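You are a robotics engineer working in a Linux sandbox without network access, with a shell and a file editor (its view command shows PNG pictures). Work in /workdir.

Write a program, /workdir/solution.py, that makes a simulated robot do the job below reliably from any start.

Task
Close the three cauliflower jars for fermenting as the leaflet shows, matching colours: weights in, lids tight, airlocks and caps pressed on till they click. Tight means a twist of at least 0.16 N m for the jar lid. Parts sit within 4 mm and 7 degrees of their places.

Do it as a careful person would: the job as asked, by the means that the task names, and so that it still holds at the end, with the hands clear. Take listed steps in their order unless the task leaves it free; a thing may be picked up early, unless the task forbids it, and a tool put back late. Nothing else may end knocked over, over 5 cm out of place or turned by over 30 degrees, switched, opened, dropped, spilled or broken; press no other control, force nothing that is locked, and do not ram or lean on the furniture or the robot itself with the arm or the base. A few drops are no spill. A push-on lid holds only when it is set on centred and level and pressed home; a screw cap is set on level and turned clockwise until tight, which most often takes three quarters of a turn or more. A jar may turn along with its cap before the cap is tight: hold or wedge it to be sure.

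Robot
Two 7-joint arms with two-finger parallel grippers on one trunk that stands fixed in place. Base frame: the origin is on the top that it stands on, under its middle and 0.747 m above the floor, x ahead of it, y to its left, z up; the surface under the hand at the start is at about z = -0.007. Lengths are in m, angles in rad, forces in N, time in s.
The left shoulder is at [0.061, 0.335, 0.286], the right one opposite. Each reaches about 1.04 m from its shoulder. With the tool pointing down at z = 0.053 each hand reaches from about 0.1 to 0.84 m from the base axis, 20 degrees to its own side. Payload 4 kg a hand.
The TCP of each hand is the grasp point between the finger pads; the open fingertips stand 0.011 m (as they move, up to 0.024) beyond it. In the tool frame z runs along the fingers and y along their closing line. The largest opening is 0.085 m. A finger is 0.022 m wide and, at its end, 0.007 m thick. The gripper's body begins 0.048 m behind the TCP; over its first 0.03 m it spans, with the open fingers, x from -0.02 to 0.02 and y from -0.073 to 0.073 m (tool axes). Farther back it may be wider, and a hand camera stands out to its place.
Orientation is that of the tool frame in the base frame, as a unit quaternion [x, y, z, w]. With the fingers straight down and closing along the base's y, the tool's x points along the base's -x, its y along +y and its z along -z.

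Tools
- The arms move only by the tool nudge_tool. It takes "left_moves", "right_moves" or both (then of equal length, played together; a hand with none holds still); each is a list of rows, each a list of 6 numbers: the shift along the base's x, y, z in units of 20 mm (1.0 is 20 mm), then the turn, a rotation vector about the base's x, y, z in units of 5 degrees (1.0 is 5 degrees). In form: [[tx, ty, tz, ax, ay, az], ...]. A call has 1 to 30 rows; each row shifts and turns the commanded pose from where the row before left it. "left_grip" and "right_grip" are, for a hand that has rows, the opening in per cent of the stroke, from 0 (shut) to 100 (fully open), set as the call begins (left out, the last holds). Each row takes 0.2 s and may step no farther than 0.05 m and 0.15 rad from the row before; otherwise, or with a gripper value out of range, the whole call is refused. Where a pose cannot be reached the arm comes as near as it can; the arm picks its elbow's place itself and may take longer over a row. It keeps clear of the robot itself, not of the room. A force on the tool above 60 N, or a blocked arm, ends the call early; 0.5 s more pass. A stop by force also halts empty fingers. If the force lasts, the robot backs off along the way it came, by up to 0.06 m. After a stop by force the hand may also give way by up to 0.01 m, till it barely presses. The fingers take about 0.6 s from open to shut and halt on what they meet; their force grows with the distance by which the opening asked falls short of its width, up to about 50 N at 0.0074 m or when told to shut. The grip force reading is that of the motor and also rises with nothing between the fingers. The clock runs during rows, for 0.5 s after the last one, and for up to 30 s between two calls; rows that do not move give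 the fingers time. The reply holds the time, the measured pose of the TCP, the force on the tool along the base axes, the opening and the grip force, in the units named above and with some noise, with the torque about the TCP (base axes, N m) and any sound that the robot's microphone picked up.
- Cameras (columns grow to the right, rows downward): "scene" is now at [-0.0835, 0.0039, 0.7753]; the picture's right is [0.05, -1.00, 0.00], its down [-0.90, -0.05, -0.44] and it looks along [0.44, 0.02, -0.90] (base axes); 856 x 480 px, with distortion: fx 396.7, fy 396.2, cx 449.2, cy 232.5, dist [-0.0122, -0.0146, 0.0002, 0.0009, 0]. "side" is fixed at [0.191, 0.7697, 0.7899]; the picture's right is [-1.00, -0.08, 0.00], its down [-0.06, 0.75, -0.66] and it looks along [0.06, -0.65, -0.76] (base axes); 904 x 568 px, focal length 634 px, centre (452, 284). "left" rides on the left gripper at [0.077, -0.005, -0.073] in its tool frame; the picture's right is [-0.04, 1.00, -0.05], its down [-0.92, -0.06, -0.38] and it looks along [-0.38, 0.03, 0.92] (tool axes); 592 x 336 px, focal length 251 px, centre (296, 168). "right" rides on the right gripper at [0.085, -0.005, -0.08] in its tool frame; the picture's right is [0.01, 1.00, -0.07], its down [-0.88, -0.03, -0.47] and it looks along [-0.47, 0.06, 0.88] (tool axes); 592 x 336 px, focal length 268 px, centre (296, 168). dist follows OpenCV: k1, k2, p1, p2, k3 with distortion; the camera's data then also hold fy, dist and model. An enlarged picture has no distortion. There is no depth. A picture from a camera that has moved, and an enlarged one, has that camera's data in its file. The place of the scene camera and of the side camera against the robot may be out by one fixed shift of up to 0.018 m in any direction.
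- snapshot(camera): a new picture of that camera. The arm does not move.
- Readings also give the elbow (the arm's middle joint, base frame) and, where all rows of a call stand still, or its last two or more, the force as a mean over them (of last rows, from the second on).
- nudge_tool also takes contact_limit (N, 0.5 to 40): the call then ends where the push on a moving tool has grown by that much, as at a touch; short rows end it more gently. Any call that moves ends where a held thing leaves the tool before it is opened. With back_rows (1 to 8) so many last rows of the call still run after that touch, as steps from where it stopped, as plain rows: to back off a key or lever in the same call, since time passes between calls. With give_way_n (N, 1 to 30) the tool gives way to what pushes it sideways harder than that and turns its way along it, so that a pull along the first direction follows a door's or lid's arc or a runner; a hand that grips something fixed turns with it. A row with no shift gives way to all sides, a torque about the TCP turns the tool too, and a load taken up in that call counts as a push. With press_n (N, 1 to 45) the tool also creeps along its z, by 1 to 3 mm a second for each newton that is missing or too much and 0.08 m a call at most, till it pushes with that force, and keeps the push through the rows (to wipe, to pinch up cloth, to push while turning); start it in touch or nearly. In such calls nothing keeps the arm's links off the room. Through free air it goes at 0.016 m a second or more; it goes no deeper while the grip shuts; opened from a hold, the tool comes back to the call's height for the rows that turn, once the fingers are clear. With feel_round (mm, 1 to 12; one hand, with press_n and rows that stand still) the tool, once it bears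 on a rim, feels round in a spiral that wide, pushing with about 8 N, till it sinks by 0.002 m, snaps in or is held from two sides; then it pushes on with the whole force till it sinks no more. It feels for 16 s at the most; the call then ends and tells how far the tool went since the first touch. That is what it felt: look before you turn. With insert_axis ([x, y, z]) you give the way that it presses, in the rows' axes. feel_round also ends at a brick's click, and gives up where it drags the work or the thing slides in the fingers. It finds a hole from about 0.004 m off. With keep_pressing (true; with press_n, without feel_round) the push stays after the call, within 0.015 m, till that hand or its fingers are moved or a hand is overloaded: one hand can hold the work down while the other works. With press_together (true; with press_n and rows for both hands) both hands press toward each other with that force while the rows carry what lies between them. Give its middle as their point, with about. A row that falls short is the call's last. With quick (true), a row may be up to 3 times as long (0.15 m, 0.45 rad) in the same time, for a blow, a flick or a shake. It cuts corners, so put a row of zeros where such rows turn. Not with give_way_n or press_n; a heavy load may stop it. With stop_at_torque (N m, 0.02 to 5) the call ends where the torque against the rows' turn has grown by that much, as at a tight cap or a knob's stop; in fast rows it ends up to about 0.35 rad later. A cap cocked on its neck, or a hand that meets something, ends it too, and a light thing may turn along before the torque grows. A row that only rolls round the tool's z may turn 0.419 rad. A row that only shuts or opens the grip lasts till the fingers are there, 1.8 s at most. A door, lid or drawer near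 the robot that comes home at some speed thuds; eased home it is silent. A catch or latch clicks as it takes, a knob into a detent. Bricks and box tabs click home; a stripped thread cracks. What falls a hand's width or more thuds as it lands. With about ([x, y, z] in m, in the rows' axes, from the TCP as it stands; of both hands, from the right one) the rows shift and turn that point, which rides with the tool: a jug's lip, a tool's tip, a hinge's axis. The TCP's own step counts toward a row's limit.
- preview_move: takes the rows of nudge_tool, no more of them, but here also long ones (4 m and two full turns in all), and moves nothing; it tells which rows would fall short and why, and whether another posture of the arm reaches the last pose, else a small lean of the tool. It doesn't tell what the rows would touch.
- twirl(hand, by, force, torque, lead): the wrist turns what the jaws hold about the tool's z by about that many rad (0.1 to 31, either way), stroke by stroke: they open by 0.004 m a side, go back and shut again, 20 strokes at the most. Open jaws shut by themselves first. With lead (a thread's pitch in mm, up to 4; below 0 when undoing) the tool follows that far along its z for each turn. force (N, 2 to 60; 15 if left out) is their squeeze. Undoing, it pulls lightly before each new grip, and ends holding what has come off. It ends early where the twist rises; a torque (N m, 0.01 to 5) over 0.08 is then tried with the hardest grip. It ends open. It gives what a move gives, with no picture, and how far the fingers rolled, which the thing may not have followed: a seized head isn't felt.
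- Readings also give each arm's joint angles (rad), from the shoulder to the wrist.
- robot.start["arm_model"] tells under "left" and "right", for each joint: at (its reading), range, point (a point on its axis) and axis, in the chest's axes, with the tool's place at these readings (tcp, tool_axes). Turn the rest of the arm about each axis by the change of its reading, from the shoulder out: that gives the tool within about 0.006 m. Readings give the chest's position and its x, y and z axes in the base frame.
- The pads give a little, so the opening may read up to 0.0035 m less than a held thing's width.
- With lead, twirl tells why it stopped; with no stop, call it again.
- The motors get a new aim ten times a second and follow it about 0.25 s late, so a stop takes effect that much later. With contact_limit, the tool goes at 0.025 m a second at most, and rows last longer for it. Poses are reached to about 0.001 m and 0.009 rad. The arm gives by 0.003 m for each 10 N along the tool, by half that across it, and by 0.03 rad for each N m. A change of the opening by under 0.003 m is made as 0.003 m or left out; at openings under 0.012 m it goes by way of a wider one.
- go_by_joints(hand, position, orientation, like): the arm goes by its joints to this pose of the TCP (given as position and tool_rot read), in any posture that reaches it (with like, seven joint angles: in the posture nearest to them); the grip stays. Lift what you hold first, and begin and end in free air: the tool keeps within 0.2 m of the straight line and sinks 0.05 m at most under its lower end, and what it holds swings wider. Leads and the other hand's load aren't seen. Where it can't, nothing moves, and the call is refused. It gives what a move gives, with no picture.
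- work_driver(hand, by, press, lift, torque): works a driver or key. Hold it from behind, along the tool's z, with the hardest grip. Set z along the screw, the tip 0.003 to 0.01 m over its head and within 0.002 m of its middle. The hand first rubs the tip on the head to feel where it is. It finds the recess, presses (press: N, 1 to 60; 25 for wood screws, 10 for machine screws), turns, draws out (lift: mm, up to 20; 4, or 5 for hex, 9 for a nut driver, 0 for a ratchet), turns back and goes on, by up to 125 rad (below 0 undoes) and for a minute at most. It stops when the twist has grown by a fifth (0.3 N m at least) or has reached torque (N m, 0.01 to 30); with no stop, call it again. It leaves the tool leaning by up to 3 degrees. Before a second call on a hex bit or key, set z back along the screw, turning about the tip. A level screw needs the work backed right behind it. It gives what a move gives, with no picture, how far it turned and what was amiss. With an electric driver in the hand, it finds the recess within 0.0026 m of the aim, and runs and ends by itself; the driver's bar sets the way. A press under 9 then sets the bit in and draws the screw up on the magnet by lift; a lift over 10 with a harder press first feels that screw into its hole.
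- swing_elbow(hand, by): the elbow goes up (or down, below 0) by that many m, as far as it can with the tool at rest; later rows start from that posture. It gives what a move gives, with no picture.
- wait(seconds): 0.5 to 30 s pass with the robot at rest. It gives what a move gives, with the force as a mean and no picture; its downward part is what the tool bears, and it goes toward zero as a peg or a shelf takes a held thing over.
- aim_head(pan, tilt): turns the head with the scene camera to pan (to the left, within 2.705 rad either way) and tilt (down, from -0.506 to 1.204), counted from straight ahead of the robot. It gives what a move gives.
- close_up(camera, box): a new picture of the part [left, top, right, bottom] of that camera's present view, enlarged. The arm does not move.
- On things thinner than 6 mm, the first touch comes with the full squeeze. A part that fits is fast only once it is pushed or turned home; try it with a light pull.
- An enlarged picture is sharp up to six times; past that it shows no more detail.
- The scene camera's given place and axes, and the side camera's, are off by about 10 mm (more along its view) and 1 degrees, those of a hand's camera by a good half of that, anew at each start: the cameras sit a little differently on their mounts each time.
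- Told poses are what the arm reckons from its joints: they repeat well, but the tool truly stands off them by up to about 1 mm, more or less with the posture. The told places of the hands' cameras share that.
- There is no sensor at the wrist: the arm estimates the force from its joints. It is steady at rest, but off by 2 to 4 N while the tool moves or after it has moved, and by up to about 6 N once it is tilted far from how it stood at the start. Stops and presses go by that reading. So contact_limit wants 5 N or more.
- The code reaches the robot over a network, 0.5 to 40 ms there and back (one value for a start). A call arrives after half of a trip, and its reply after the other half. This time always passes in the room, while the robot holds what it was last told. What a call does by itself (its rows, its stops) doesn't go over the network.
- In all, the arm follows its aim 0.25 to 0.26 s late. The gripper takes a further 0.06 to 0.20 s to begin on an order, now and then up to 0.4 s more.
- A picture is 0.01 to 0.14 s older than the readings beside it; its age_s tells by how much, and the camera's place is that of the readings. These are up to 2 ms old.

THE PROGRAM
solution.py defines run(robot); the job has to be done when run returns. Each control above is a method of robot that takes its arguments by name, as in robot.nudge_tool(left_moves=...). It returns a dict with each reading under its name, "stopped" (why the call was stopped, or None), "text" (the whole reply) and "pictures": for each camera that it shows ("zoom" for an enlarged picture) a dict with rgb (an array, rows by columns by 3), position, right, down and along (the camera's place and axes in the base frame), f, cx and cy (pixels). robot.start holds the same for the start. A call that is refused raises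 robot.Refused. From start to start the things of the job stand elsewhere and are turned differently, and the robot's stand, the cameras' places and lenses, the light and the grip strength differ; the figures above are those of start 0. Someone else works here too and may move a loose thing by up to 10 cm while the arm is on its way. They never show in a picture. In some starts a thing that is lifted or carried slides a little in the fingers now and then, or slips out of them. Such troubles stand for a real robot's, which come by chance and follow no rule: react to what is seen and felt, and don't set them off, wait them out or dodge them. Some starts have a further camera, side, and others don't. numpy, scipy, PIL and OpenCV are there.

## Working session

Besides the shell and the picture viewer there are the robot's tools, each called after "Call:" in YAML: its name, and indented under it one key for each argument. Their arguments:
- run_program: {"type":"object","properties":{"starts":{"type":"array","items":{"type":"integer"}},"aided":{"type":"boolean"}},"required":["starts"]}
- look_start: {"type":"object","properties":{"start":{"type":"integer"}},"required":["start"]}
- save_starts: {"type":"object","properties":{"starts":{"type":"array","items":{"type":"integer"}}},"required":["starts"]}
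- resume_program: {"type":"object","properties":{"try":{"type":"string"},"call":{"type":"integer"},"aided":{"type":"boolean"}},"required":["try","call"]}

Start 0 reads:
time: 0.0
left_position: [0.5011, 0.4114, 0.292]
left_tool_rot: [0.0, 1.0, 0.0, 0.0]
left_force: [0.0, 0.0, 0.0]
left_ft_torque: [0.0, 0.0, 0.0]
left_gripper_width: 0.0853
left_grip_force: 0.0
left_joint angles: [0.229, 0.379, 0.604, 1.492, -0.218, 1.337, -2.749]
left_elbow: [0.2161, 0.3, 0.6749]
right_position: [0.3759, -0.0135, 0.301]
right_tool_rot: [-0.001, 1.0, 0.0, 0.001]
right_force: [0.0, 0.0, 0.0]
right_ft_torque: [0.0, 0.0, 0.0]
right_gripper_width: 0.0853
right_grip_force: 0.1
right_joint angles: [0.756, 0.342, -0.04, 1.457, 0.016, 1.34, 2.346]
right_elbow: [0.1669, -0.237, 0.6819]
chest position: [0.0, 0.0001, 0.2857]
chest axes: [[1.0, 0.0004, 0.0], [-0.0004, 1.0, 0.0], [0.0, 0.0, 1.0]]
head pan, tilt: [0.052, 1.115]
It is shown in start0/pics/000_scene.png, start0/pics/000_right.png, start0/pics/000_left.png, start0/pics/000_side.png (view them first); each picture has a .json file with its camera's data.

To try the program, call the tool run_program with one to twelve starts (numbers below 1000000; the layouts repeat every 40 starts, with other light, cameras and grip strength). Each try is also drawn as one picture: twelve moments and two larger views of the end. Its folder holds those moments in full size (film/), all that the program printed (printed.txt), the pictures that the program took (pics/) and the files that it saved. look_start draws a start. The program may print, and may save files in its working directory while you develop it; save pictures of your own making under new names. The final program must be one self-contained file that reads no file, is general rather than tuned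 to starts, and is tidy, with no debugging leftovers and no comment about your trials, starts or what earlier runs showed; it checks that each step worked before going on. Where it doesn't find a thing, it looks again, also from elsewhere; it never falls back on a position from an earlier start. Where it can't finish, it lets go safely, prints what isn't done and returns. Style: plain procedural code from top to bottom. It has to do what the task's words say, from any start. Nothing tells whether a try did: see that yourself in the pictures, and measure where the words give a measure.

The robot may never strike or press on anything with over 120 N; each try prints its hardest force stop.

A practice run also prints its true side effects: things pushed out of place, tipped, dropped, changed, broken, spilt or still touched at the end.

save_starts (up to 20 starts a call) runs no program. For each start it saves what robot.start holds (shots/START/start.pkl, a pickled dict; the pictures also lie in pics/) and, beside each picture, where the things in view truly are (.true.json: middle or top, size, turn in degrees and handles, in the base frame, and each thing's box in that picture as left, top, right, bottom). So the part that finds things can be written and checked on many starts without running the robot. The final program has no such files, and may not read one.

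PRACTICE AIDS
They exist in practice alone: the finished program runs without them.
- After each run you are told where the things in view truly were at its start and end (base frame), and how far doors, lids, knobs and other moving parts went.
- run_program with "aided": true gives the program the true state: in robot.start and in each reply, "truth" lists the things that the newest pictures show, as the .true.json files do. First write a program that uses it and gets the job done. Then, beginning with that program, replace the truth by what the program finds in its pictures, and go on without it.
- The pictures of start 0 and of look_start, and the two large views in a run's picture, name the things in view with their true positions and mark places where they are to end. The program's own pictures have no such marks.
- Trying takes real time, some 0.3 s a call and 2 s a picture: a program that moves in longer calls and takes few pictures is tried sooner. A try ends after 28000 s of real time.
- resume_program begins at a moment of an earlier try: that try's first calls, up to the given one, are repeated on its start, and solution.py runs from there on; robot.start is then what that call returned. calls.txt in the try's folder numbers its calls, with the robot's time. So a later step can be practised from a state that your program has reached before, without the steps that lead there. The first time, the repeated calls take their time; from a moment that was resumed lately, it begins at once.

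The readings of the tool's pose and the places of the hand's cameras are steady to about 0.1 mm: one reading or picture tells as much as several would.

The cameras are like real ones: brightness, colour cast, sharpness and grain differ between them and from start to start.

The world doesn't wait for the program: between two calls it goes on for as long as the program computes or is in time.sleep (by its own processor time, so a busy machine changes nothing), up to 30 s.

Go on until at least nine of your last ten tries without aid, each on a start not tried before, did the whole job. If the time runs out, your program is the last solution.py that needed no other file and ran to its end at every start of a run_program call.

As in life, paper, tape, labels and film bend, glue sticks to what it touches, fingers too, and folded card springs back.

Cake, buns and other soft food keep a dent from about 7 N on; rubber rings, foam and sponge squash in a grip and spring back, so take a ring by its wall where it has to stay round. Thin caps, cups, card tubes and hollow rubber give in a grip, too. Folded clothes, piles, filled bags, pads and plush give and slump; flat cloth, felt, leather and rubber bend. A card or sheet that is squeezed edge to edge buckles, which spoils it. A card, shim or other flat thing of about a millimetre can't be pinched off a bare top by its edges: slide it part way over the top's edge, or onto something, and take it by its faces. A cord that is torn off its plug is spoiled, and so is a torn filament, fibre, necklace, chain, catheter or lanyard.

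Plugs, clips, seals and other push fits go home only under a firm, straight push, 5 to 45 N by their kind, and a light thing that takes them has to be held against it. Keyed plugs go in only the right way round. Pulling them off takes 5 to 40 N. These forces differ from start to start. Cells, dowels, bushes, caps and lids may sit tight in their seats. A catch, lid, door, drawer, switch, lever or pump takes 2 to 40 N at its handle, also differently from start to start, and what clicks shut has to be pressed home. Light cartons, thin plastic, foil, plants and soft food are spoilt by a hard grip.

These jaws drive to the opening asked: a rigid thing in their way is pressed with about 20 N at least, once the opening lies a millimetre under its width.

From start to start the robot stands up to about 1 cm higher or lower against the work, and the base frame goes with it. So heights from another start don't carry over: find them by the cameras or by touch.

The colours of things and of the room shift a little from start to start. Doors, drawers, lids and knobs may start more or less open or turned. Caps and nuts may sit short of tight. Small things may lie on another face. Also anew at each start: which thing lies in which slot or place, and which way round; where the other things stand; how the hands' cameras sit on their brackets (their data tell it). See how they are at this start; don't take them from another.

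```bash
cd /workdir && ls -laR . | head -60 && for f in start0/pics/*.json; do echo $f; cat $f; echo; done; nproc; free -g; python3 -c "import cv2, scipy, numpy; print(cv2.__version__, scipy.__version__, numpy.__version__)"
```

```text
.:
total 16
drwxr-xr-x  4 agent agent 4096 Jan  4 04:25 .
drwxr-xr-x 22 root  root  4096 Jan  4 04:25 ..
drwxr-xr-x  2 agent agent 4096 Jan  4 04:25 pics
drwxr-xr-x  3 agent agent 4096 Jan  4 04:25 start0

./pics:
total 8
drwxr-xr-x 2 agent agent 4096 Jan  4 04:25 .
drwxr-xr-x 4 agent agent 4096 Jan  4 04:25 ..

./start0:
total 12
drwxr-xr-x 3 agent agent 4096 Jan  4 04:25 .
drwxr-xr-x 4 agent agent 4096 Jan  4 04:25 ..
drwxr-xr-x 2 agent agent 4096 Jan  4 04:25 pics

./start0/pics:
total 1760
drwxr-xr-x 2 agent agent   4096 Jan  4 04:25 .
drwxr-xr-x 3 agent agent   4096 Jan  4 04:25 ..
-rw-r--r-- 1 agent agent    197 Jan  1  1970 000_left.json
-rw-r--r-- 1 agent agent 264086 Jan  1  1970 000_left.png
-rw-r--r-- 1 agent agent    199 Jan  1  1970 000_right.json
-rw-r--r-- 1 agent agent 316366 Jan  1  1970 000_right.png
-rw-r--r-- 1 agent agent    277 Jan  1  1970 000_scene.json
-rw-r--r-- 1 agent agent 542902 Jan  1  1970 000_scene.png
-rw-r--r-- 1 agent agent    197 Jan  1  1970 000_side.json
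-rw-r--r-- 1 agent agent 643985 Jan  1  1970 000_side.png
start0/pics/000_left.json
{"position": [0.4239, 0.4059, 0.3654], "right": [0.0409, 0.9978, 0.0535], "down": [0.9227, -0.0583, 0.3811], "along": [0.3833, 0.0339, -0.923], "f": 251.4, "cx": 296.0, "cy": 168.0, "age_s": 0.031}
start0/pics/000_right.json
{"position": [0.2914, -0.0184, 0.3812], "right": [-0.0079, 0.9977, 0.0679], "down": [0.8803, -0.0252, 0.4738], "along": [0.4743, 0.0635, -0.878], "f": 268.1, "cx": 296.0, "cy": 168.0, "age_s": 0.024}
start0/pics/000_scene.json
{"position": [-0.0835, 0.0039, 0.7753], "right": [0.0522, -0.9986, 0.0], "down": [-0.8967, -0.0469, -0.4402], "along": [0.4396, 0.023, -0.8979], "f": 396.7, "cx": 449.2, "cy": 232.5, "fy": 396.2, "dist": [-0.0122, -0.0146, 0.0002, 0.0009, 0], "model": "radial", "age_s": 0.029}
start0/pics/000_side.json
{"position": [0.191, 0.7697, 0.7899], "right": [-0.9964, -0.0843, 0.0], "down": [-0.0637, 0.7524, -0.6557], "along": [0.0553, -0.6533, -0.755], "f": 634.5, "cx": 452.0, "cy": 284.0, "age_s": 0.051}
2
               total        used        free      shared  buff/cache   available
Mem:               3           0           3           0           0           3
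Swap:              0           0           0
4.12.0 1.16.1 2.3.5
```

View /workdir/start0/pics/000_scene.png

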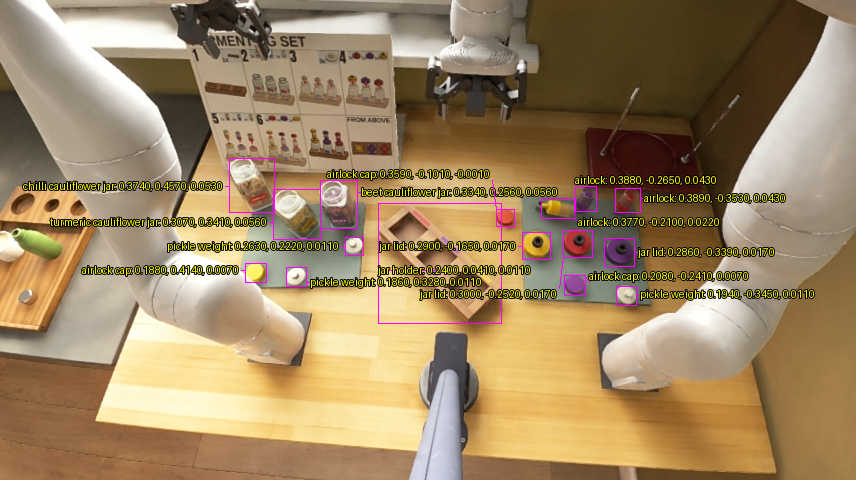

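View /workdir/start0/pics/000_right.png

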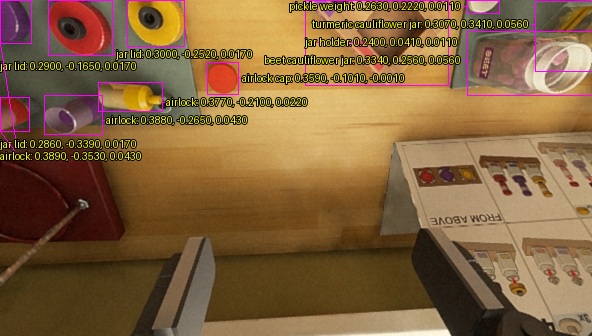

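View /workdir/start0/pics/000_left.png

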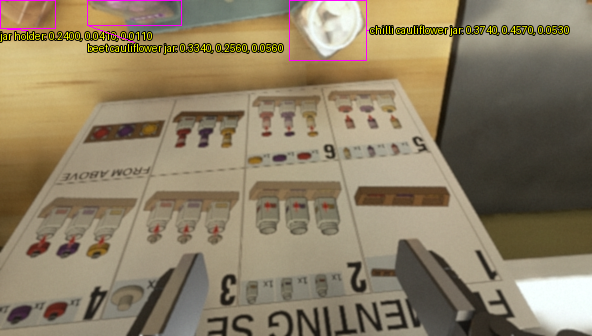

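View /workdir/start0/pics/000_side.png

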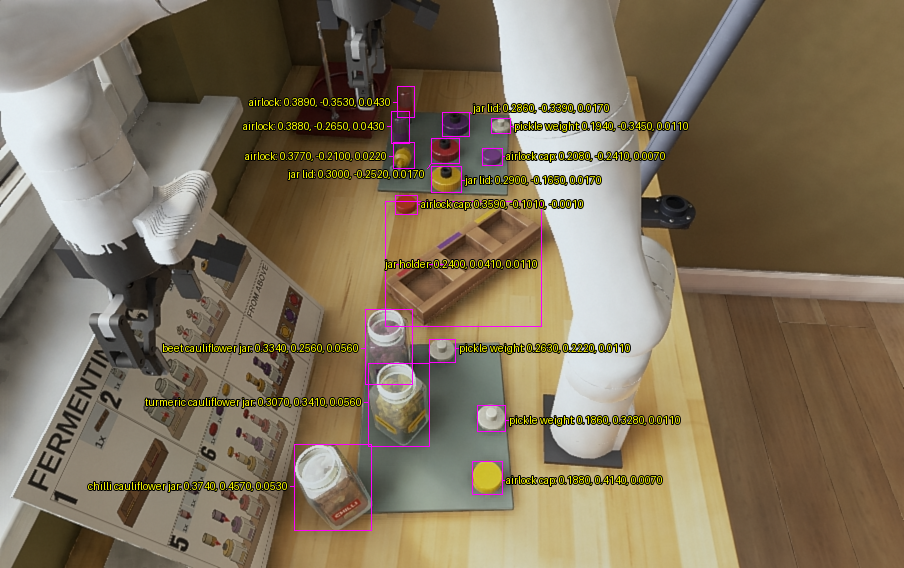

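Call:
save_starts:
  starts: [0,1,2,3,4,5,6,7,8,9,10,11,12,13,14,15,16,17,18,19]

```text
shots/0: start.pkl, pics/000_scene.true.json, pics/000_right.true.json, pics/000_left.true.json, pics/000_side.true.json
shots/1: start.pkl, pics/000_scene.true.json, pics/000_right.true.json, pics/000_left.true.json, pics/000_side.true.json
shots/2: start.pkl, pics/000_scene.true.json, pics/000_right.true.json, pics/000_left.true.json, pics/000_side.true.json
shots/3: start.pkl, pics/000_scene.true.json, pics/000_right.true.json, pics/000_left.true.json, pics/000_side.true.json
shots/4: start.pkl, pics/000_scene.true.json, pics/000_right.true.json, pics/000_left.true.json, pics/000_side.true.json
shots/5: start.pkl, pics/000_scene.true.json, pics/000_right.true.json, pics/000_left.true.json, pics/000_side.true.json
shots/6: start.pkl, pics/000_scene.true.json, pics/000_right.true.json, pics/000_left.true.json, pics/000_side.true.json
shots/7: start.pkl, pics/000_scene.true.json, pics/000_right.true.json, pics/000_left.true.json, pics/000_side.true.json
shots/8: start.pkl, pics/000_scene.true.json, pics/000_right.true.json, pics/000_left.true.json, pics/000_side.true.json
shots/9: start.pkl, pics/000_scene.true.json, pics/000_right.true.json, pics/000_left.true.json, pics/000_side.true.json
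shots/10: start.pkl, pics/000_scene.true.json, pics/000_right.true.json, pics/000_left.true.json, pics/000_side.true.json
shots/11: start.pkl, pics/000_scene.true.json, pics/000_right.true.json, pics/000_left.true.json, pics/000_side.true.json
shots/12: start.pkl, pics/000_scene.true.json, pics/000_right.true.json, pics/000_left.true.json, pics/000_side.true.json
shots/13: start.pkl, pics/000_scene.true.json, pics/000_right.true.json, pics/000_left.true.json, pics/000_side.true.json
shots/14: start.pkl, pics/000_scene.true.json, pics/000_right.true.json, pics/000_left.true.json, pics/000_side.true.json
shots/15: start.pkl, pics/000_scene.true.json, pics/000_right.true.json, pics/000_left.true.json, pics/000_side.true.json
shots/16: start.pkl, pics/000_scene.true.json, pics/000_right.true.json, pics/000_left.true.json, pics/000_side.true.json
shots/17: start.pkl, pics/000_scene.true.json, pics/000_right.true.json, pics/000_left.true.json, pics/000_side.true.json
shots/18: start.pkl, pics/000_scene.true.json, pics/000_right.true.json, pics/000_left.true.json, pics/000_side.true.json
shots/19: start.pkl, pics/000_scene.true.json, pics/000_right.true.json, pics/000_left.true.json, pics/000_side.true.json
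```

```bash
cd /workdir && ls -R shots | head -40; pip list 2>/dev/null
```

```text
shots:
0
1
10
11
12
13
14
15
16
17
18
19
2
3
4
5
6
7
8
9

shots/0:
pics
start.pkl

shots/0/pics:
000_left.json
000_left.png
000_left.true.json
000_right.json
000_right.png
000_right.true.json
000_scene.json
000_scene.png
000_scene.true.json
000_side.json
000_side.png
000_side.true.json
```

```bash
cd /workdir && cat shots/0/pics/000_scene.true.json; echo; python3 -c "
import pickle
s=pickle.load(open('shots/0/start.pkl','rb'))
for k,v in s.items():
    if k=='pictures':
        for c,p in v.items(): print(c,{a:(b.shape if hasattr(b,'shape') else b) for a,b in p.items()})
    else: print(k,':',v)
"; python3 -c "import torch" ; python3 -c "import sklearn"; python3 -c "import matplotlib"; python3 -c "import numba"; which gcc g++ cc; python3 --version
```

```text
{"time_s": 0.0, "things": [{"name": "jar holder", "centre": [0.24, 0.041, 0.011], "size": [0.27, 0.092, 0.036], "yaw": 48.0, "tilt": 0, "foot_top_z": [-0.007, 0.029], "box": [378, 203, 501, 323]}, {"name": "turmeric cauliflower jar", "centre": [0.307, 0.341, 0.056], "size": [0.058, 0.058, 0.11], "yaw": 147.0, "tilt": 0, "foot_top_z": [0.001, 0.111], "box": [273, 189, 320, 239]}, {"name": "pickle weight", "centre": [0.186, 0.328, 0.011], "size": [0.038, 0.038, 0.02], "yaw": -133.0, "tilt": 0, "foot_top_z": [0.001, 0.021], "box": [286, 267, 306, 286]}, {"name": "beet cauliflower jar", "centre": [0.334, 0.256, 0.056], "size": [0.058, 0.058, 0.11], "yaw": 97.0, "tilt": 0, "foot_top_z": [0.001, 0.111], "box": [320, 180, 357, 228]}, {"name": "pickle weight", "centre": [0.194, -0.345, 0.011], "size": [0.038, 0.038, 0.02], "yaw": 91.0, "tilt": 0, "foot_top_z": [0.001, 0.021], "box": [616, 286, 636, 305]}, {"name": "chilli cauliflower jar",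 "centre": [0.374, 0.457, 0.053], "size": [0.058, 0.058, 0.11], "yaw": 126.0, "tilt": 10, "foot_top_z": [-0.008, 0.114], "box": [229, 158, 274, 212]}, {"name": "pickle weight", "centre": [0.263, 0.222, 0.011], "size": [0.038, 0.038, 0.02], "yaw": 159.0, "tilt": 0, "foot_top_z": [0.001, 0.021], "box": [345, 237, 363, 255]}, {"name": "jar lid", "centre": [0.29, -0.165, 0.017], "size": [0.055, 0.055, 0.031], "yaw": 44.0, "tilt": 0, "foot_top_z": [0.001, 0.032], "box": [522, 232, 550, 259]}, {"name": "airlock", "centre": [0.377, -0.21, 0.022], "size": [0.031, 0.031, 0.069], "yaw": -89.0, "tilt": 99, "foot_top_z": [0.001, 0.043], "box": [541, 199, 574, 218]}, {"name": "airlock cap", "centre": [0.188, 0.414, 0.007], "size": [0.038, 0.038, 0.013], "yaw": -179.0, "tilt": 0, "foot_top_z": [0.001, 0.014], "box": [245, 263, 266, 282]}, {"name": "jar lid", "centre": [0.286, -0.339, 0.017], "size": [0.055, 0.055, 0.031], "yaw": 10.0, "tilt": 0, "foot_top_z": [0.001, 0.032], "box": [604, 238, 634, 266]}, {"name": "airlock", "centre": [0.388, -0.265, 0.043], "size": [0.031, 0.031, 0.069], "yaw": -89.0, "tilt": 0, "foot_top_z": [0.008, 0.077], "box": [575, 186, 596, 211]}, {"name": "airlock cap", "centre": [0.208, -0.241, 0.007], "size": [0.038, 0.038, 0.013], "yaw": 120.0, "tilt": 0, "foot_top_z": [0.001, 0.014], "box": [564, 275, 585, 295]}, {"name": "jar lid", "centre": [0.3, -0.252, 0.017], "size": [0.055, 0.055, 0.031], "yaw": -20.0, "tilt": 0, "foot_top_z": [0.001, 0.032], "box": [563, 230, 592, 257]}, {"name": "airlock", "centre": [0.389, -0.353, 0.043], "size": [0.031, 0.031, 0.069], "yaw": -89.0, "tilt": 0, "foot_top_z": [0.008, 0.077], "box": [615, 188, 640, 212]}, {"name": "airlock cap", "centre": [0.359, -0.101, -0.001], "size": [0.038, 0.038, 0.013], "yaw": 82.0, "tilt": 0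, "foot_top_z": [-0.007, 0.006], "box": [496, 209, 514, 226]}]}
stopped : None
text : time: 0.0
left_position: [0.5011, 0.4114, 0.292]
left_tool_rot: [0.0, 1.0, 0.0, 0.0]
left_force: [0.0, 0.0, 0.0]
left_ft_torque: [0.0, 0.0, 0.0]
left_gripper_width: 0.0853
left_grip_force: 0.0
left_joint angles: [0.229, 0.379, 0.604, 1.492, -0.218, 1.337, -2.749]
left_elbow: [0.2161, 0.3, 0.6749]
right_position: [0.3759, -0.0135, 0.301]
right_tool_rot: [-0.001, 1.0, 0.0, 0.001]
right_force: [0.0, 0.0, 0.0]
right_ft_torque: [0.0, 0.0, 0.0]
right_gripper_width: 0.0853
right_grip_force: 0.1
right_joint angles: [0.756, 0.342, -0.04, 1.457, 0.016, 1.34, 2.346]
right_elbow: [0.1669, -0.237, 0.6819]
chest position: [0.0, 0.0001, 0.2857]
chest axes: [[1.0, 0.0004, 0.0], [-0.0004, 1.0, 0.0], [0.0, 0.0, 1.0]]
head pan, tilt: [0.052, 1.115]
time : 0.0
left_position : [0.5011, 0.4114, 0.292]
left_tool_rot : [0.0, 1.0, 0.0, 0.0]
left_force : [0.0, 0.0, 0.0]
left_ft_torque : [0.0, 0.0, 0.0]
left_gripper_width : 0.0853
left_grip_force : 0.0
left_joint angles : [0.229, 0.379, 0.604, 1.492, -0.218, 1.337, -2.749]
left_elbow : [0.2161, 0.3, 0.6749]
right_position : [0.3759, -0.0135, 0.301]
right_tool_rot : [-0.001, 1.0, 0.0, 0.001]
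right_force : [0.0, 0.0, 0.0]
right_ft_torque : [0.0, 0.0, 0.0]
right_gripper_width : 0.0853
right_grip_force : 0.1
right_joint angles : [0.756, 0.342, -0.04, 1.457, 0.016, 1.34, 2.346]
right_elbow : [0.1669, -0.237, 0.6819]
chest position : [0.0, 0.0001, 0.2857]
chest axes : [[1.0, 0.0004, 0.0], [-0.0004, 1.0, 0.0], [0.0, 0.0, 1.0]]
head pan, tilt : [0.052, 1.115]
scene {'position': (3,), 'right': (3,), 'down': (3,), 'along': (3,), 'f': 396.7, 'cx': 449.2, 'cy': 232.5, 'fy': 396.2, 'dist': (5,), 'model': 'radial', 'age_s': 0.029, 'rgb': (480, 856, 3)}
right {'position': (3,), 'right': (3,), 'down': (3,), 'along': (3,), 'f': 268.1, 'cx': 296.0, 'cy': 168.0, 'age_s': 0.024, 'rgb': (336, 592, 3)}
left {'position': (3,), 'right': (3,), 'down': (3,), 'along': (3,), 'f': 251.4, 'cx': 296.0, 'cy': 168.0, 'age_s': 0.031, 'rgb': (336, 592, 3)}
side {'position': (3,), 'right': (3,), 'down': (3,), 'along': (3,), 'f': 634.5, 'cx': 452.0, 'cy': 284.0, 'age_s': 0.051, 'rgb': (568, 904, 3)}
arm_model : {'left': {'at': [0.22899, 0.37909, 0.60458, 1.49295, -0.21799, 1.33727, -2.74907], 'range': [[-3.05433, 3.05433], [-2.19911, 2.19911], [-3.05433, 3.05433], [0.03491, 2.53073], [-3.05433, 3.05433], [-2.04204, 2.04204], [-3.05433, 3.05433]], 'point': [[0.06, 0.33, -0.1283], [0.0612, 0.3352, 0.0], [0.1385, 0.3238, 0.1955], [0.2164, 0.3002, 0.3896], [0.4058, 0.372, 0.34], [0.5011, 0.4113, 0.3155], [0.5012, 0.4111, 0.1481]], 'axis': [[0.0, 0.0, -1.0], [0.227, 0.9739, 0.0], [0.3604, -0.084, 0.929], [-0.3275, 0.9211, 0.2103], [0.8988, 0.3724, -0.2314], [-0.3828, 0.9238, -0.0001], [0.0001, -0.0001, -1.0]], 'slides': [False, False, False, False, False, False, False], 'tcp': [0.5012, 0.4111, 0.006], 'tool_axes': [[-1.0, -0.0003, -0.0001], [-0.0003, 1.0, -0.0001], [0.0001, -0.0001, -1.0]]}, 'right':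 {'at': [0.75503, 0.34261, -0.04067, 1.45822, 0.01501, 1.34059, 2.34625], 'range': [[-3.05433, 3.05433], [-2.19911, 2.19911], [-3.05433, 3.05433], [0.03491, 2.53073], [-3.05433, 3.05433], [-2.04204, 2.04204], [-3.05433, 3.05433]], 'point': [[0.06, -0.33, -0.1283], [0.0637, -0.3339, 0.0], [0.1195, -0.2901, 0.1982], [0.1665, -0.2372, 0.3964], [0.3038, -0.0876, 0.349], [0.3758, -0.0138, 0.3249], [0.3759, -0.0137, 0.1575]], 'axis': [[0.0, 0.0, 1.0], [-0.6853, 0.7282, 0.0], [-0.2447, -0.2303, -0.9419], [-0.7127, 0.7014, 0.0137], [-0.6808, -0.6962, 0.2277], [-0.7151, 0.699, -0.001], [-0.0011, 0.0003, 1.0]], 'slides': [False, False, False, False, False, False, False], 'tcp': [0.376, -0.0137, 0.0154], 'tool_axes': [[-1.0, -0.0014, -0.0011], [-0.0014, 1.0, -0.0003], [0.0011, -0.0003, -1.0]]}}
Python 3.13.15Traceback (most recent call last):
  File "<string>", line 1, in <module>
    import torch
ModuleNotFoundError: No module named 'torch'
Traceback (most recent call last):
  File "<string>", line 1, in <module>
    import sklearn
ModuleNotFoundError: No module named 'sklearn'
Traceback (most recent call last):
  File "<string>", line 1, in <module>
    import matplotlib
ModuleNotFoundError: No module named 'matplotlib'
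Traceback (most recent call last):
  File "<string>", line 1, in <module>
    import numba
ModuleNotFoundError: No module named 'numba'
which: no gcc in (/usr/local/sbin:/usr/local/bin:/usr/sbin:/usr/bin:/sbin:/bin)
which: no g++ in (/usr/local/sbin:/usr/local/bin:/usr/sbin:/usr/bin:/sbin:/bin)
which: no cc in (/usr/local/sbin:/usr/local/bin:/usr/sbin:/usr/bin:/sbin:/bin)
```

```bash
cd /workdir && mkdir -p tmp && python3 -c "
import cv2,numpy as np
for g in range(5):
    ims=[cv2.imread(f'shots/{i}/pics/000_scene.png') for i in range(g*4,g*4+4)]
    print([i.shape for i in ims])
    ims=[cv2.resize(i,(856,480)) for i in ims]
    cv2.imwrite(f'tmp/m{g}.png',np.vstack([np.hstack(ims[:2]),np.hstack(ims[2:])]))
"
```

```text
[(480, 856, 3), (480, 856, 3), (480, 856, 3), (480, 856, 3)]
[(480, 856, 3), (480, 856, 3), (480, 856, 3), (480, 856, 3)]
[(480, 856, 3), (480, 856, 3), (480, 856, 3), (480, 856, 3)]
[(480, 856, 3), (480, 856, 3), (480, 856, 3), (480, 856, 3)]
[(480, 856, 3), (480, 856, 3), (480, 856, 3), (480, 856, 3)]
```

View /workdir/tmp/m0.png

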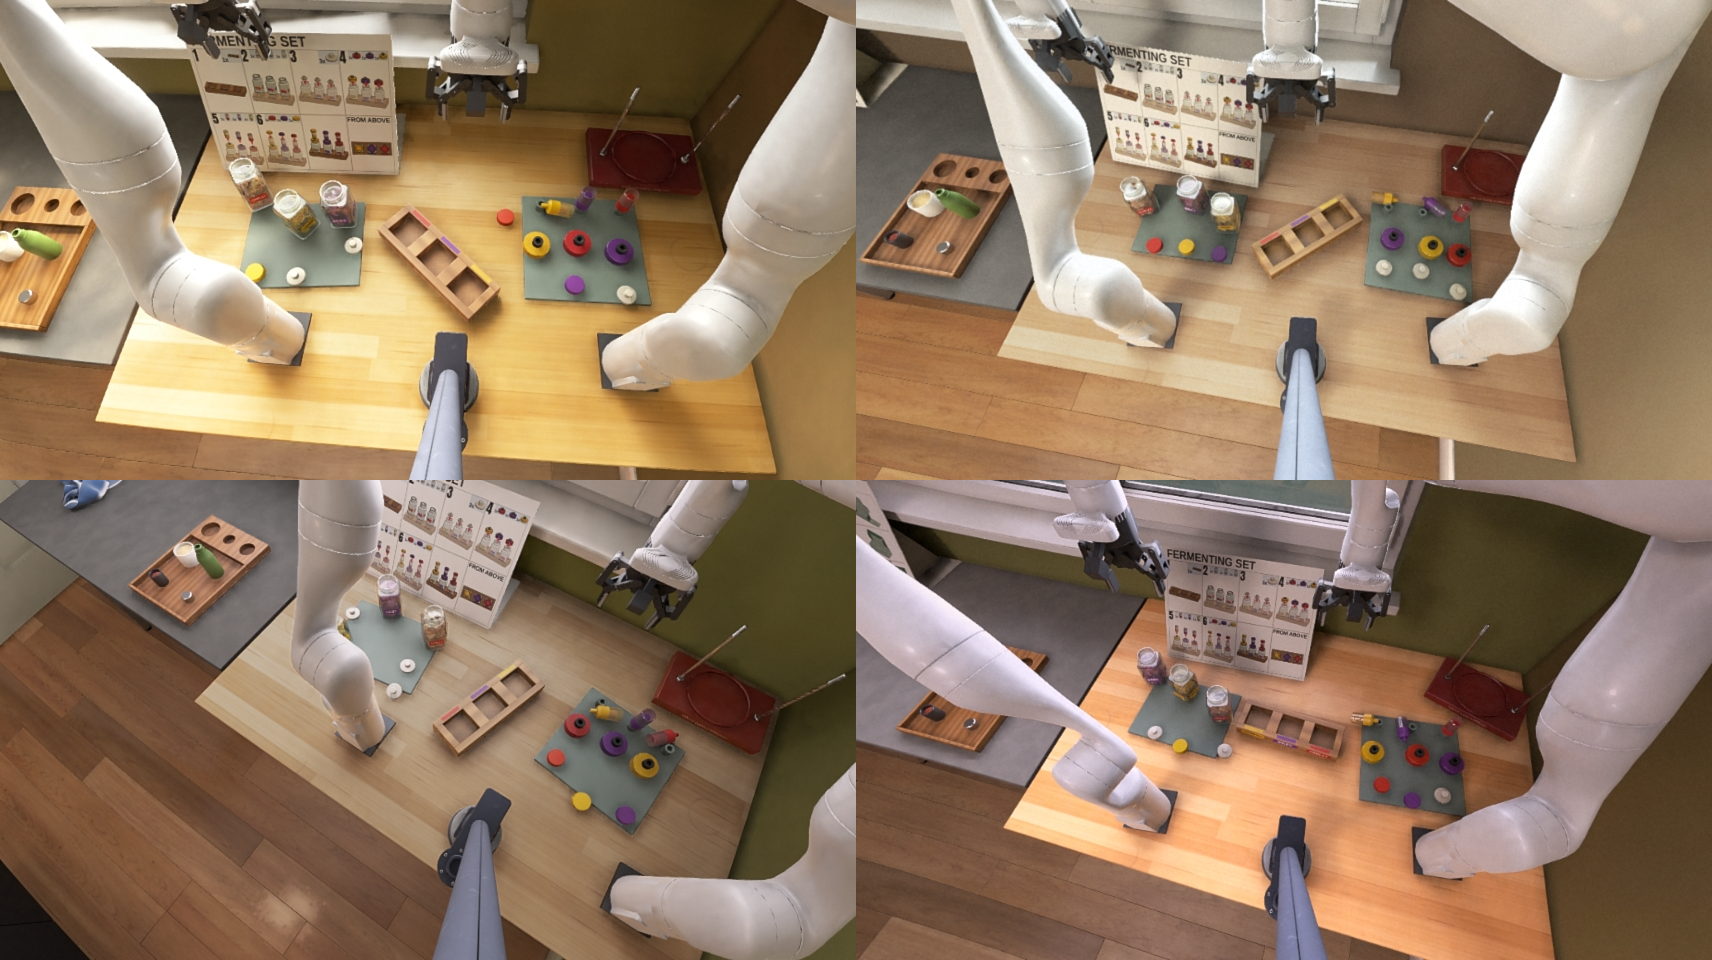

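View /workdir/tmp/m1.png

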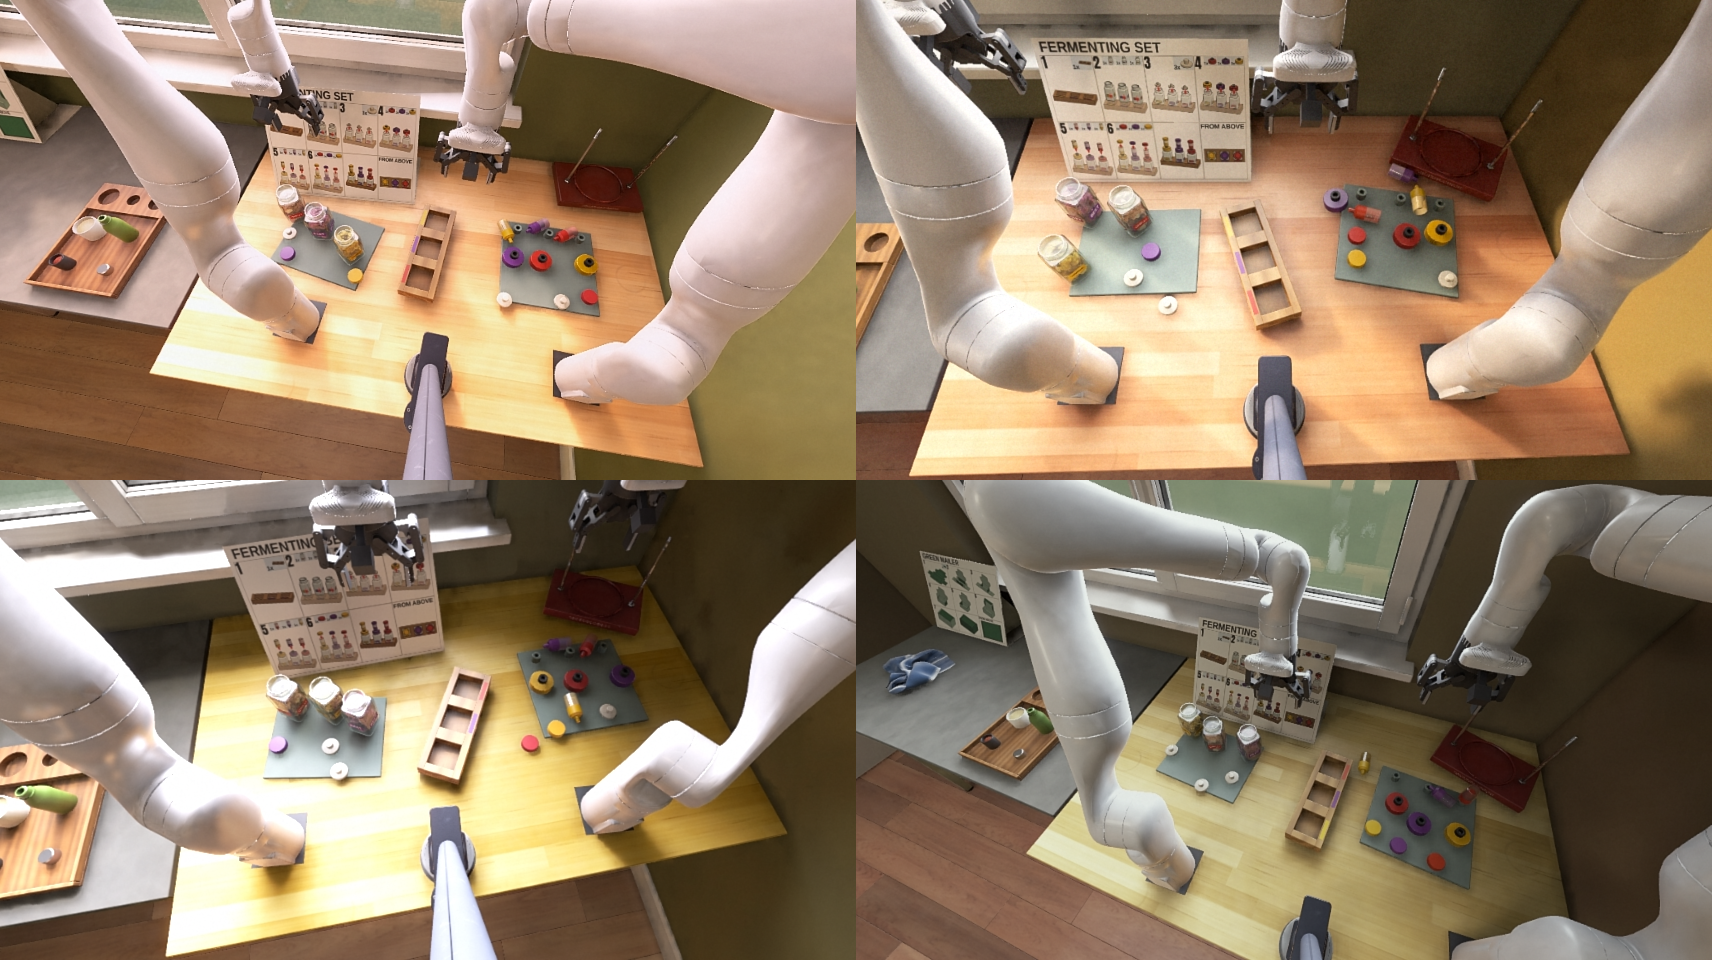

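View /workdir/tmp/m2.png

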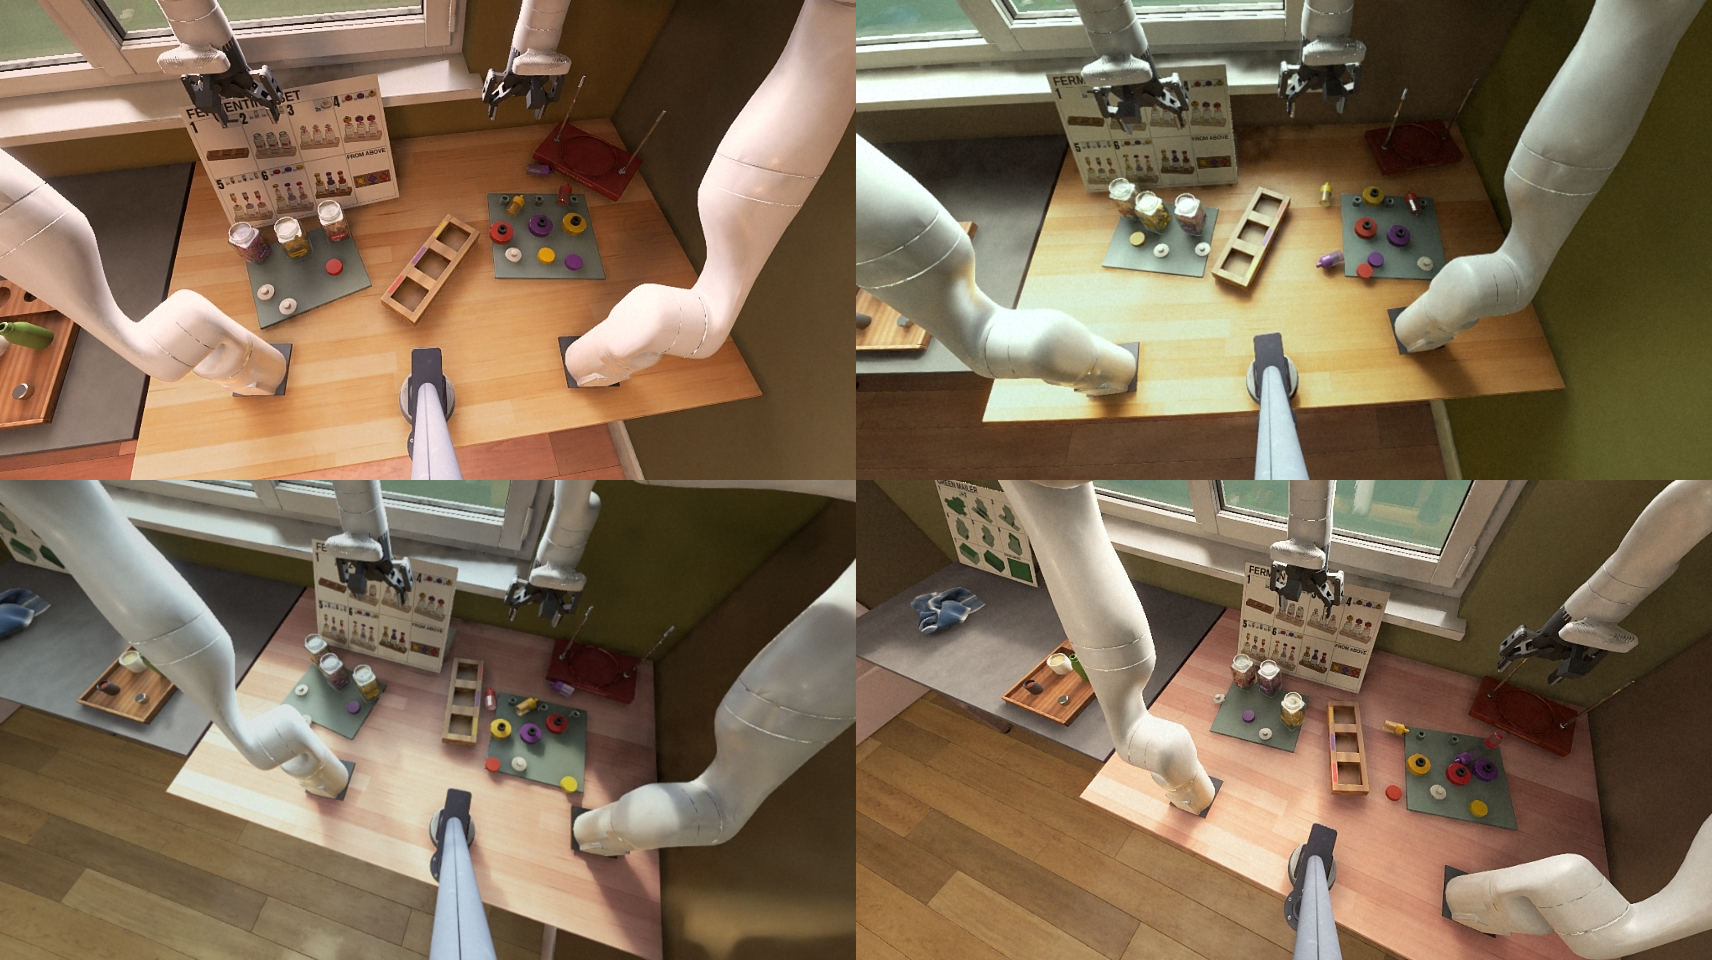

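```bash
cd /workdir && cat > tools_truth.py <<'E'
import json,glob,pickle
def things(s):
    out={}
    for f in glob.glob(f'shots/{s}/pics/*.true.json'):
        for t in json.load(open(f))['things']:
            out[(t['name'],tuple(t['centre']))]=t
    return sorted(out.values(),key=lambda t:t['name'])
E
python3 -c "
from tools_truth import *
for s in range(20):
    st=pickle.load(open(f'shots/{s}/start.pkl','rb'))
    print('S',s,list(st['pictures']),st['left_position'],st['right_position'],st['head pan, tilt'], len(things(s)))
    print('   ','; '.join('%s %.2f,%.2f,%.3f y%d%s'%(t['name'].replace(' cauliflower jar','').replace('pickle ','').replace('airlock cap','cap').replace('jar ','').replace('airlock','AL'),t['centre'][0],t['centre'][1],t['foot_top_z'][0],t['yaw'],(' T%d'%t['tilt'] if t['tilt'] else '')) for t in things(s) if t['tilt'] or 'holder' in t['name'] or 'cauli' in t['name']))
    print('   ',set((t['name'],tuple(t['size'])) for t in things(s)) if s<2 else '')
"
```

```text
S 0 ['scene', 'right', 'left', 'side'] [0.5011, 0.4114, 0.292] [0.3759, -0.0135, 0.301] [0.052, 1.115] 16
    AL 0.38,-0.21,0.001 y-89 T99; beet 0.33,0.26,0.001 y97; chilli 0.37,0.46,-0.008 y126 T10; holder 0.24,0.04,-0.007 y48; turmeric 0.31,0.34,0.001 y147
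    {('airlock', (0.031, 0.031, 0.069)), ('pickle weight', (0.038, 0.038, 0.02)), ('airlock cap', (0.038, 0.038, 0.013)), ('jar lid', (0.055, 0.055, 0.031)), ('jar holder', (0.27, 0.092, 0.036)), ('turmeric cauliflower jar', (0.058, 0.058, 0.11)), ('beet cauliflower jar', (0.058, 0.058, 0.11)), ('chilli cauliflower jar', (0.058, 0.058, 0.11))}
S 1 ['scene', 'right', 'left', 'side'] [0.5409, 0.5006, 0.2535] [0.374, 0.041, 0.3356] [0.063, 1.115] 16
    AL 0.42,-0.20,0.002 y174 T90; AL 0.40,-0.32,0.000 y133 T90; beet 0.37,0.29,0.003 y168; chilli 0.36,0.42,0.003 y-64; holder 0.30,-0.00,-0.005 y126; turmeric 0.33,0.20,0.003 y93
    {('airlock', (0.031, 0.031, 0.069)), ('pickle weight', (0.038, 0.038, 0.02)), ('airlock cap', (0.038, 0.038, 0.013)), ('jar lid', (0.055, 0.055, 0.031)), ('jar holder', (0.27, 0.092, 0.036)), ('turmeric cauliflower jar', (0.058, 0.058, 0.11)), ('beet cauliflower jar', (0.058, 0.058, 0.11)), ('chilli cauliflower jar', (0.058, 0.058, 0.11))}
S 2 ['scene', 'right', 'left', 'side'] [0.5263, 0.4532, 0.3188] [0.4593, -0.0214, 0.2439] [0.578, 1.201] 16
    AL 0.40,-0.12,-0.008 y23 T90; AL 0.41,-0.25,-0.005 y45 T90; cap 0.18,-0.16,-0.011 y-170 T15; beet 0.37,0.47,-0.002 y-141; chilli 0.35,0.33,-0.002 y46; holder 0.26,0.12,-0.010 y162; weight 0.18,0.33,-0.011 y-1 T18; turmeric 0.21,0.53,-0.002 y-95
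    
S 3 ['scene', 'right', 'left', 'side'] [0.4083, 0.359, 0.3462] [0.4568, -0.055, 0.2699] [0.161, 1.08] 16
    AL 0.38,-0.16,-0.011 y54 T108; AL 0.36,-0.26,-0.004 y-84 T90; beet 0.43,0.43,-0.001 y100; chilli 0.34,0.22,-0.001 y103; holder 0.32,0.03,-0.009 y-100; weight 0.24,0.19,-0.010 y69 T14; turmeric 0.39,0.33,-0.001 y-24
    
S 4 ['scene', 'right', 'left', 'side'] [0.4336, 0.4049, 0.2569] [0.3761, -0.0033, 0.2599] [0.204, 1.065] 16
    AL 0.41,-0.15,0.001 y113 T91; AL 0.44,-0.23,0.002 y-141 T90; AL 0.43,-0.31,0.002 y-146 T90; beet 0.31,0.36,0.005 y8; chilli 0.35,0.45,0.005 y34; holder 0.31,0.06,-0.003 y176; turmeric 0.26,0.26,0.005 y144
    
S 5 ['scene', 'right', 'left', 'side'] [0.4749, 0.4655, 0.2948] [0.3743, -0.0408, 0.3129] [-0.01, 1.08] 16
    AL 0.44,-0.33,0.000 y-93 T90; AL 0.51,-0.31,-0.006 y-29 T90; AL 0.40,-0.20,-0.002 y164 T90; beet 0.40,0.40,0.004 y69; chilli 0.38,0.29,0.004 y-134; holder 0.29,0.03,-0.004 y-162; lid 0.44,-0.14,-0.004 y-14 T11; turmeric 0.27,0.40,0.004 y47
    
S 6 ['scene', 'right', 'left', 'side'] [0.3689, 0.0733, 0.3588] [0.4758, -0.3315, 0.3131] [-0.091, 1.122] 16
    AL 0.29,-0.32,0.006 y-87 T90; AL 0.48,-0.32,0.006 y-176 T90; AL 0.46,-0.40,0.005 y-127 T90; beet 0.31,0.16,0.008 y-115; chilli 0.36,0.32,0.008 y-119; holder 0.28,-0.04,0.000 y-23; turmeric 0.34,0.23,0.008 y-41
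    
S 7 ['scene', 'right', 'left', 'side'] [0.4206, 0.186, 0.256] [0.4316, -0.1588, 0.3402] [0.295, 0.89] 16
    AL 0.47,-0.06,-0.009 y88 T90; AL 0.42,-0.26,0.004 y-130 T100; beet 0.41,0.27,0.005 y-131; chilli 0.41,0.38,0.005 y-161; holder 0.33,0.04,-0.003 y-8; turmeric 0.44,0.46,0.005 y162
    
S 8 ['scene', 'right', 'left', 'side'] [0.4442, 0.3129, 0.3128] [0.5079, -0.193, 0.2547] [-0.019, 1.065] 16
    AL 0.45,-0.24,-0.004 y-126 T90; AL 0.56,-0.32,-0.010 y170 T90; AL 0.48,-0.37,-0.002 y-115 T90; beet 0.33,0.39,0.000 y65; chilli 0.38,0.21,0.000 y108; holder 0.28,-0.02,-0.008 y144; turmeric 0.34,0.29,0.000 y-68
    
S 9 ['scene', 'right', 'left', 'side'] [0.4297, 0.164, 0.3137] [0.4375, -0.1422, 0.3131] [-0.124, 1.068] 16
    AL 0.45,-0.20,-0.006 y-18 T90; AL 0.25,-0.17,-0.006 y108 T90; AL 0.39,-0.42,0.002 y90 T90; beet 0.40,0.15,0.002 y-109; chilli 0.46,0.31,0.002 y161; holder 0.34,0.01,-0.006 y-30; turmeric 0.41,0.24,0.002 y149
    
S 10 ['scene', 'right', 'left', 'side'] [0.3928, 0.2389, 0.3127] [0.4495, -0.0954, 0.262] [0.199, 1.087] 16
    AL 0.37,-0.15,-0.007 y-137 T90; AL 0.46,-0.25,-0.012 y160 T90; AL 0.38,-0.04,-0.015 y101 T90; beet 0.35,0.41,-0.001 y-31; chilli 0.41,0.48,-0.001 y59; holder 0.35,0.03,-0.009 y3; weight 0.20,0.46,-0.012 y-171 T19; turmeric 0.33,0.30,-0.001 y47
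    
S 11 ['scene', 'right', 'left', 'side'] [0.4248, 0.1753, 0.3477] [0.459, -0.291, 0.2914] [0.351, 1.002] 16
    AL 0.42,-0.12,-0.008 y-178 T90; AL 0.39,-0.30,-0.001 y-136 T90; beet 0.43,0.28,0.003 y-105; chilli 0.43,0.36,0.003 y168; holder 0.32,0.00,-0.005 y-161; weight 0.34,0.41,-0.006 y101 T15; turmeric 0.35,0.17,0.003 y-117
    
S 12 ['scene', 'right', 'left', 'side'] [0.4818, 0.3966, 0.272] [0.4542, -0.0701, 0.2519] [0.152, 1.1] 16
    AL 0.25,-0.19,0.007 y23 T90; AL 0.44,-0.29,0.007 y-37 T90; AL 0.25,-0.31,0.007 y-26 T90; beet 0.36,0.22,0.007 y135; chilli 0.22,0.43,0.007 y-72; holder 0.29,0.08,-0.001 y-4; turmeric 0.33,0.33,0.007 y117
    
S 13 ['scene', 'right', 'left', 'side'] [0.4976, 0.3818, 0.2715] [0.4365, -0.1444, 0.334] [0.283, 1.019] 16
    AL 0.21,-0.07,-0.006 y-163 T90; AL 0.52,0.04,-0.010 y56 T90; AL 0.51,-0.30,-0.008 y150 T90; beet 0.36,0.47,0.002 y82; chilli 0.37,0.26,0.002 y71; holder 0.30,0.05,-0.006 y-85; turmeric 0.36,0.36,0.002 y-30
    
S 14 ['scene', 'right', 'left', 'side'] [0.3607, 0.2855, 0.3394] [0.4483, -0.1018, 0.324] [0.225, 1.154] 16
    AL 0.32,-0.27,0.003 y-31 T90; AL 0.36,-0.14,-0.006 y28 T99; AL 0.41,-0.33,-0.010 y-170 T90; beet 0.28,0.18,0.005 y-139; chilli 0.28,0.40,0.005 y27; holder 0.24,0.01,-0.003 y170; turmeric 0.31,0.29,0.005 y-96
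    
S 15 ['scene', 'right', 'left', 'side'] [0.4865, 0.2434, 0.2541] [0.4409, -0.1299, 0.2914] [0.082, 1.119] 16
    AL 0.36,-0.33,-0.008 y-97 T90; AL 0.24,-0.19,-0.002 y-143 T90; beet 0.31,0.21,-0.001 y4; chilli 0.37,0.37,-0.010 y177 T11; holder 0.23,0.01,-0.009 y-3; turmeric 0.29,0.31,-0.001 y-173
    
S 16 ['scene', 'right', 'left', 'side'] [0.4188, 0.1897, 0.3395] [0.5058, -0.1996, 0.2562] [-0.298, 1.126] 16
    AL 0.56,-0.17,-0.001 y25 T90; AL 0.39,-0.35,0.001 y111 T90; AL 0.28,-0.36,0.008 y30 T90; beet 0.22,0.20,0.008 y-91; chilli 0.39,0.32,0.008 y-40; holder 0.34,-0.02,0.000 y165; turmeric 0.35,0.24,0.008 y-161
    
S 17 ['scene', 'right', 'left', 'side'] [0.5197, 0.4577, 0.2731] [0.3751, -0.0334, 0.2791] [0.246, 1.012] 16
    AL 0.45,-0.08,-0.008 y-23 T90; AL 0.39,-0.20,-0.005 y-102 T90; AL 0.51,-0.26,-0.013 y-141 T90; cap 0.22,-0.10,-0.010 y113 T17; beet 0.44,0.25,0.000 y-96; chilli 0.41,0.47,0.000 y98; holder 0.30,0.07,-0.008 y154; turmeric 0.42,0.36,0.000 y-59
    
S 18 ['scene', 'right', 'left', 'side'] [0.4495, 0.3068, 0.2745] [0.3734, -0.0458, 0.3076] [0.162, 1.045] 16
    AL 0.41,-0.10,-0.002 y63 T90; AL 0.44,-0.27,0.005 y-179 T90; AL 0.51,-0.34,-0.003 y-175 T90; cap 0.21,-0.12,-0.002 y-7 T13; beet 0.38,0.22,0.006 y12; chilli 0.36,0.34,0.006 y122; holder 0.35,0.01,-0.002 y21; weight 0.22,0.19,-0.003 y-167 T19; turmeric 0.21,0.39,0.006 y10
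    
S 19 ['scene', 'right', 'left', 'side'] [0.4708, 0.2724, 0.2776] [0.4288, -0.1651, 0.3285] [-0.014, 1.052] 16
    AL 0.54,-0.28,-0.005 y165 T90; AL 0.37,-0.33,-0.003 y97 T90; AL 0.42,-0.38,0.000 y119 T90; beet 0.41,0.15,0.004 y164; chilli 0.25,0.35,0.004 y-154; holder 0.32,-0.02,-0.004 y-147; turmeric 0.42,0.32,0.004 y-108
    
```

```bash
cd /workdir && cat > solution.py <<'E'
import numpy as np, cv2, pickle
def save(r, name):
    for c,p in r['pictures'].items():
        cv2.imwrite(f'{name}_{c}.png', p['rgb'][:,:,::-1])
        print(name, c, {k:(v.shape if k=='rgb' else v) for k,v in p.items()})
def run(robot):
    print([m for m in dir(robot) if not m.startswith('_')])
    print(robot.start.get('truth'))
    r=robot.close_up(camera='scene', box=[170,30,300,110]); save(r,'a'); print(r['text'])
    r=robot.close_up(camera='scene', box=[280,30,410,110]); save(r,'b')
    r=robot.close_up(camera='scene', box=[190,105,320,185]); save(r,'c')
    r=robot.close_up(camera='scene', box=[280,105,410,185]); save(r,'d')
    r=robot.close_up(camera='scene', box=[170,30,410,185]); save(r,'e')
    r=robot.close_up(camera='scene', box=[460,170,650,290]); save(r,'f')
    r=robot.close_up(camera='scene', box=[180,170,360,290]); save(r,'g')
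    r=robot.close_up(camera='scene', box=[340,190,480,340]); save(r,'h')
    r=robot.nudge_tool(left_moves=[[0,0,0,0,0,0]]); save(r,'i'); print(r['text']); print(r.keys())
E
```

```text
(no output)
```

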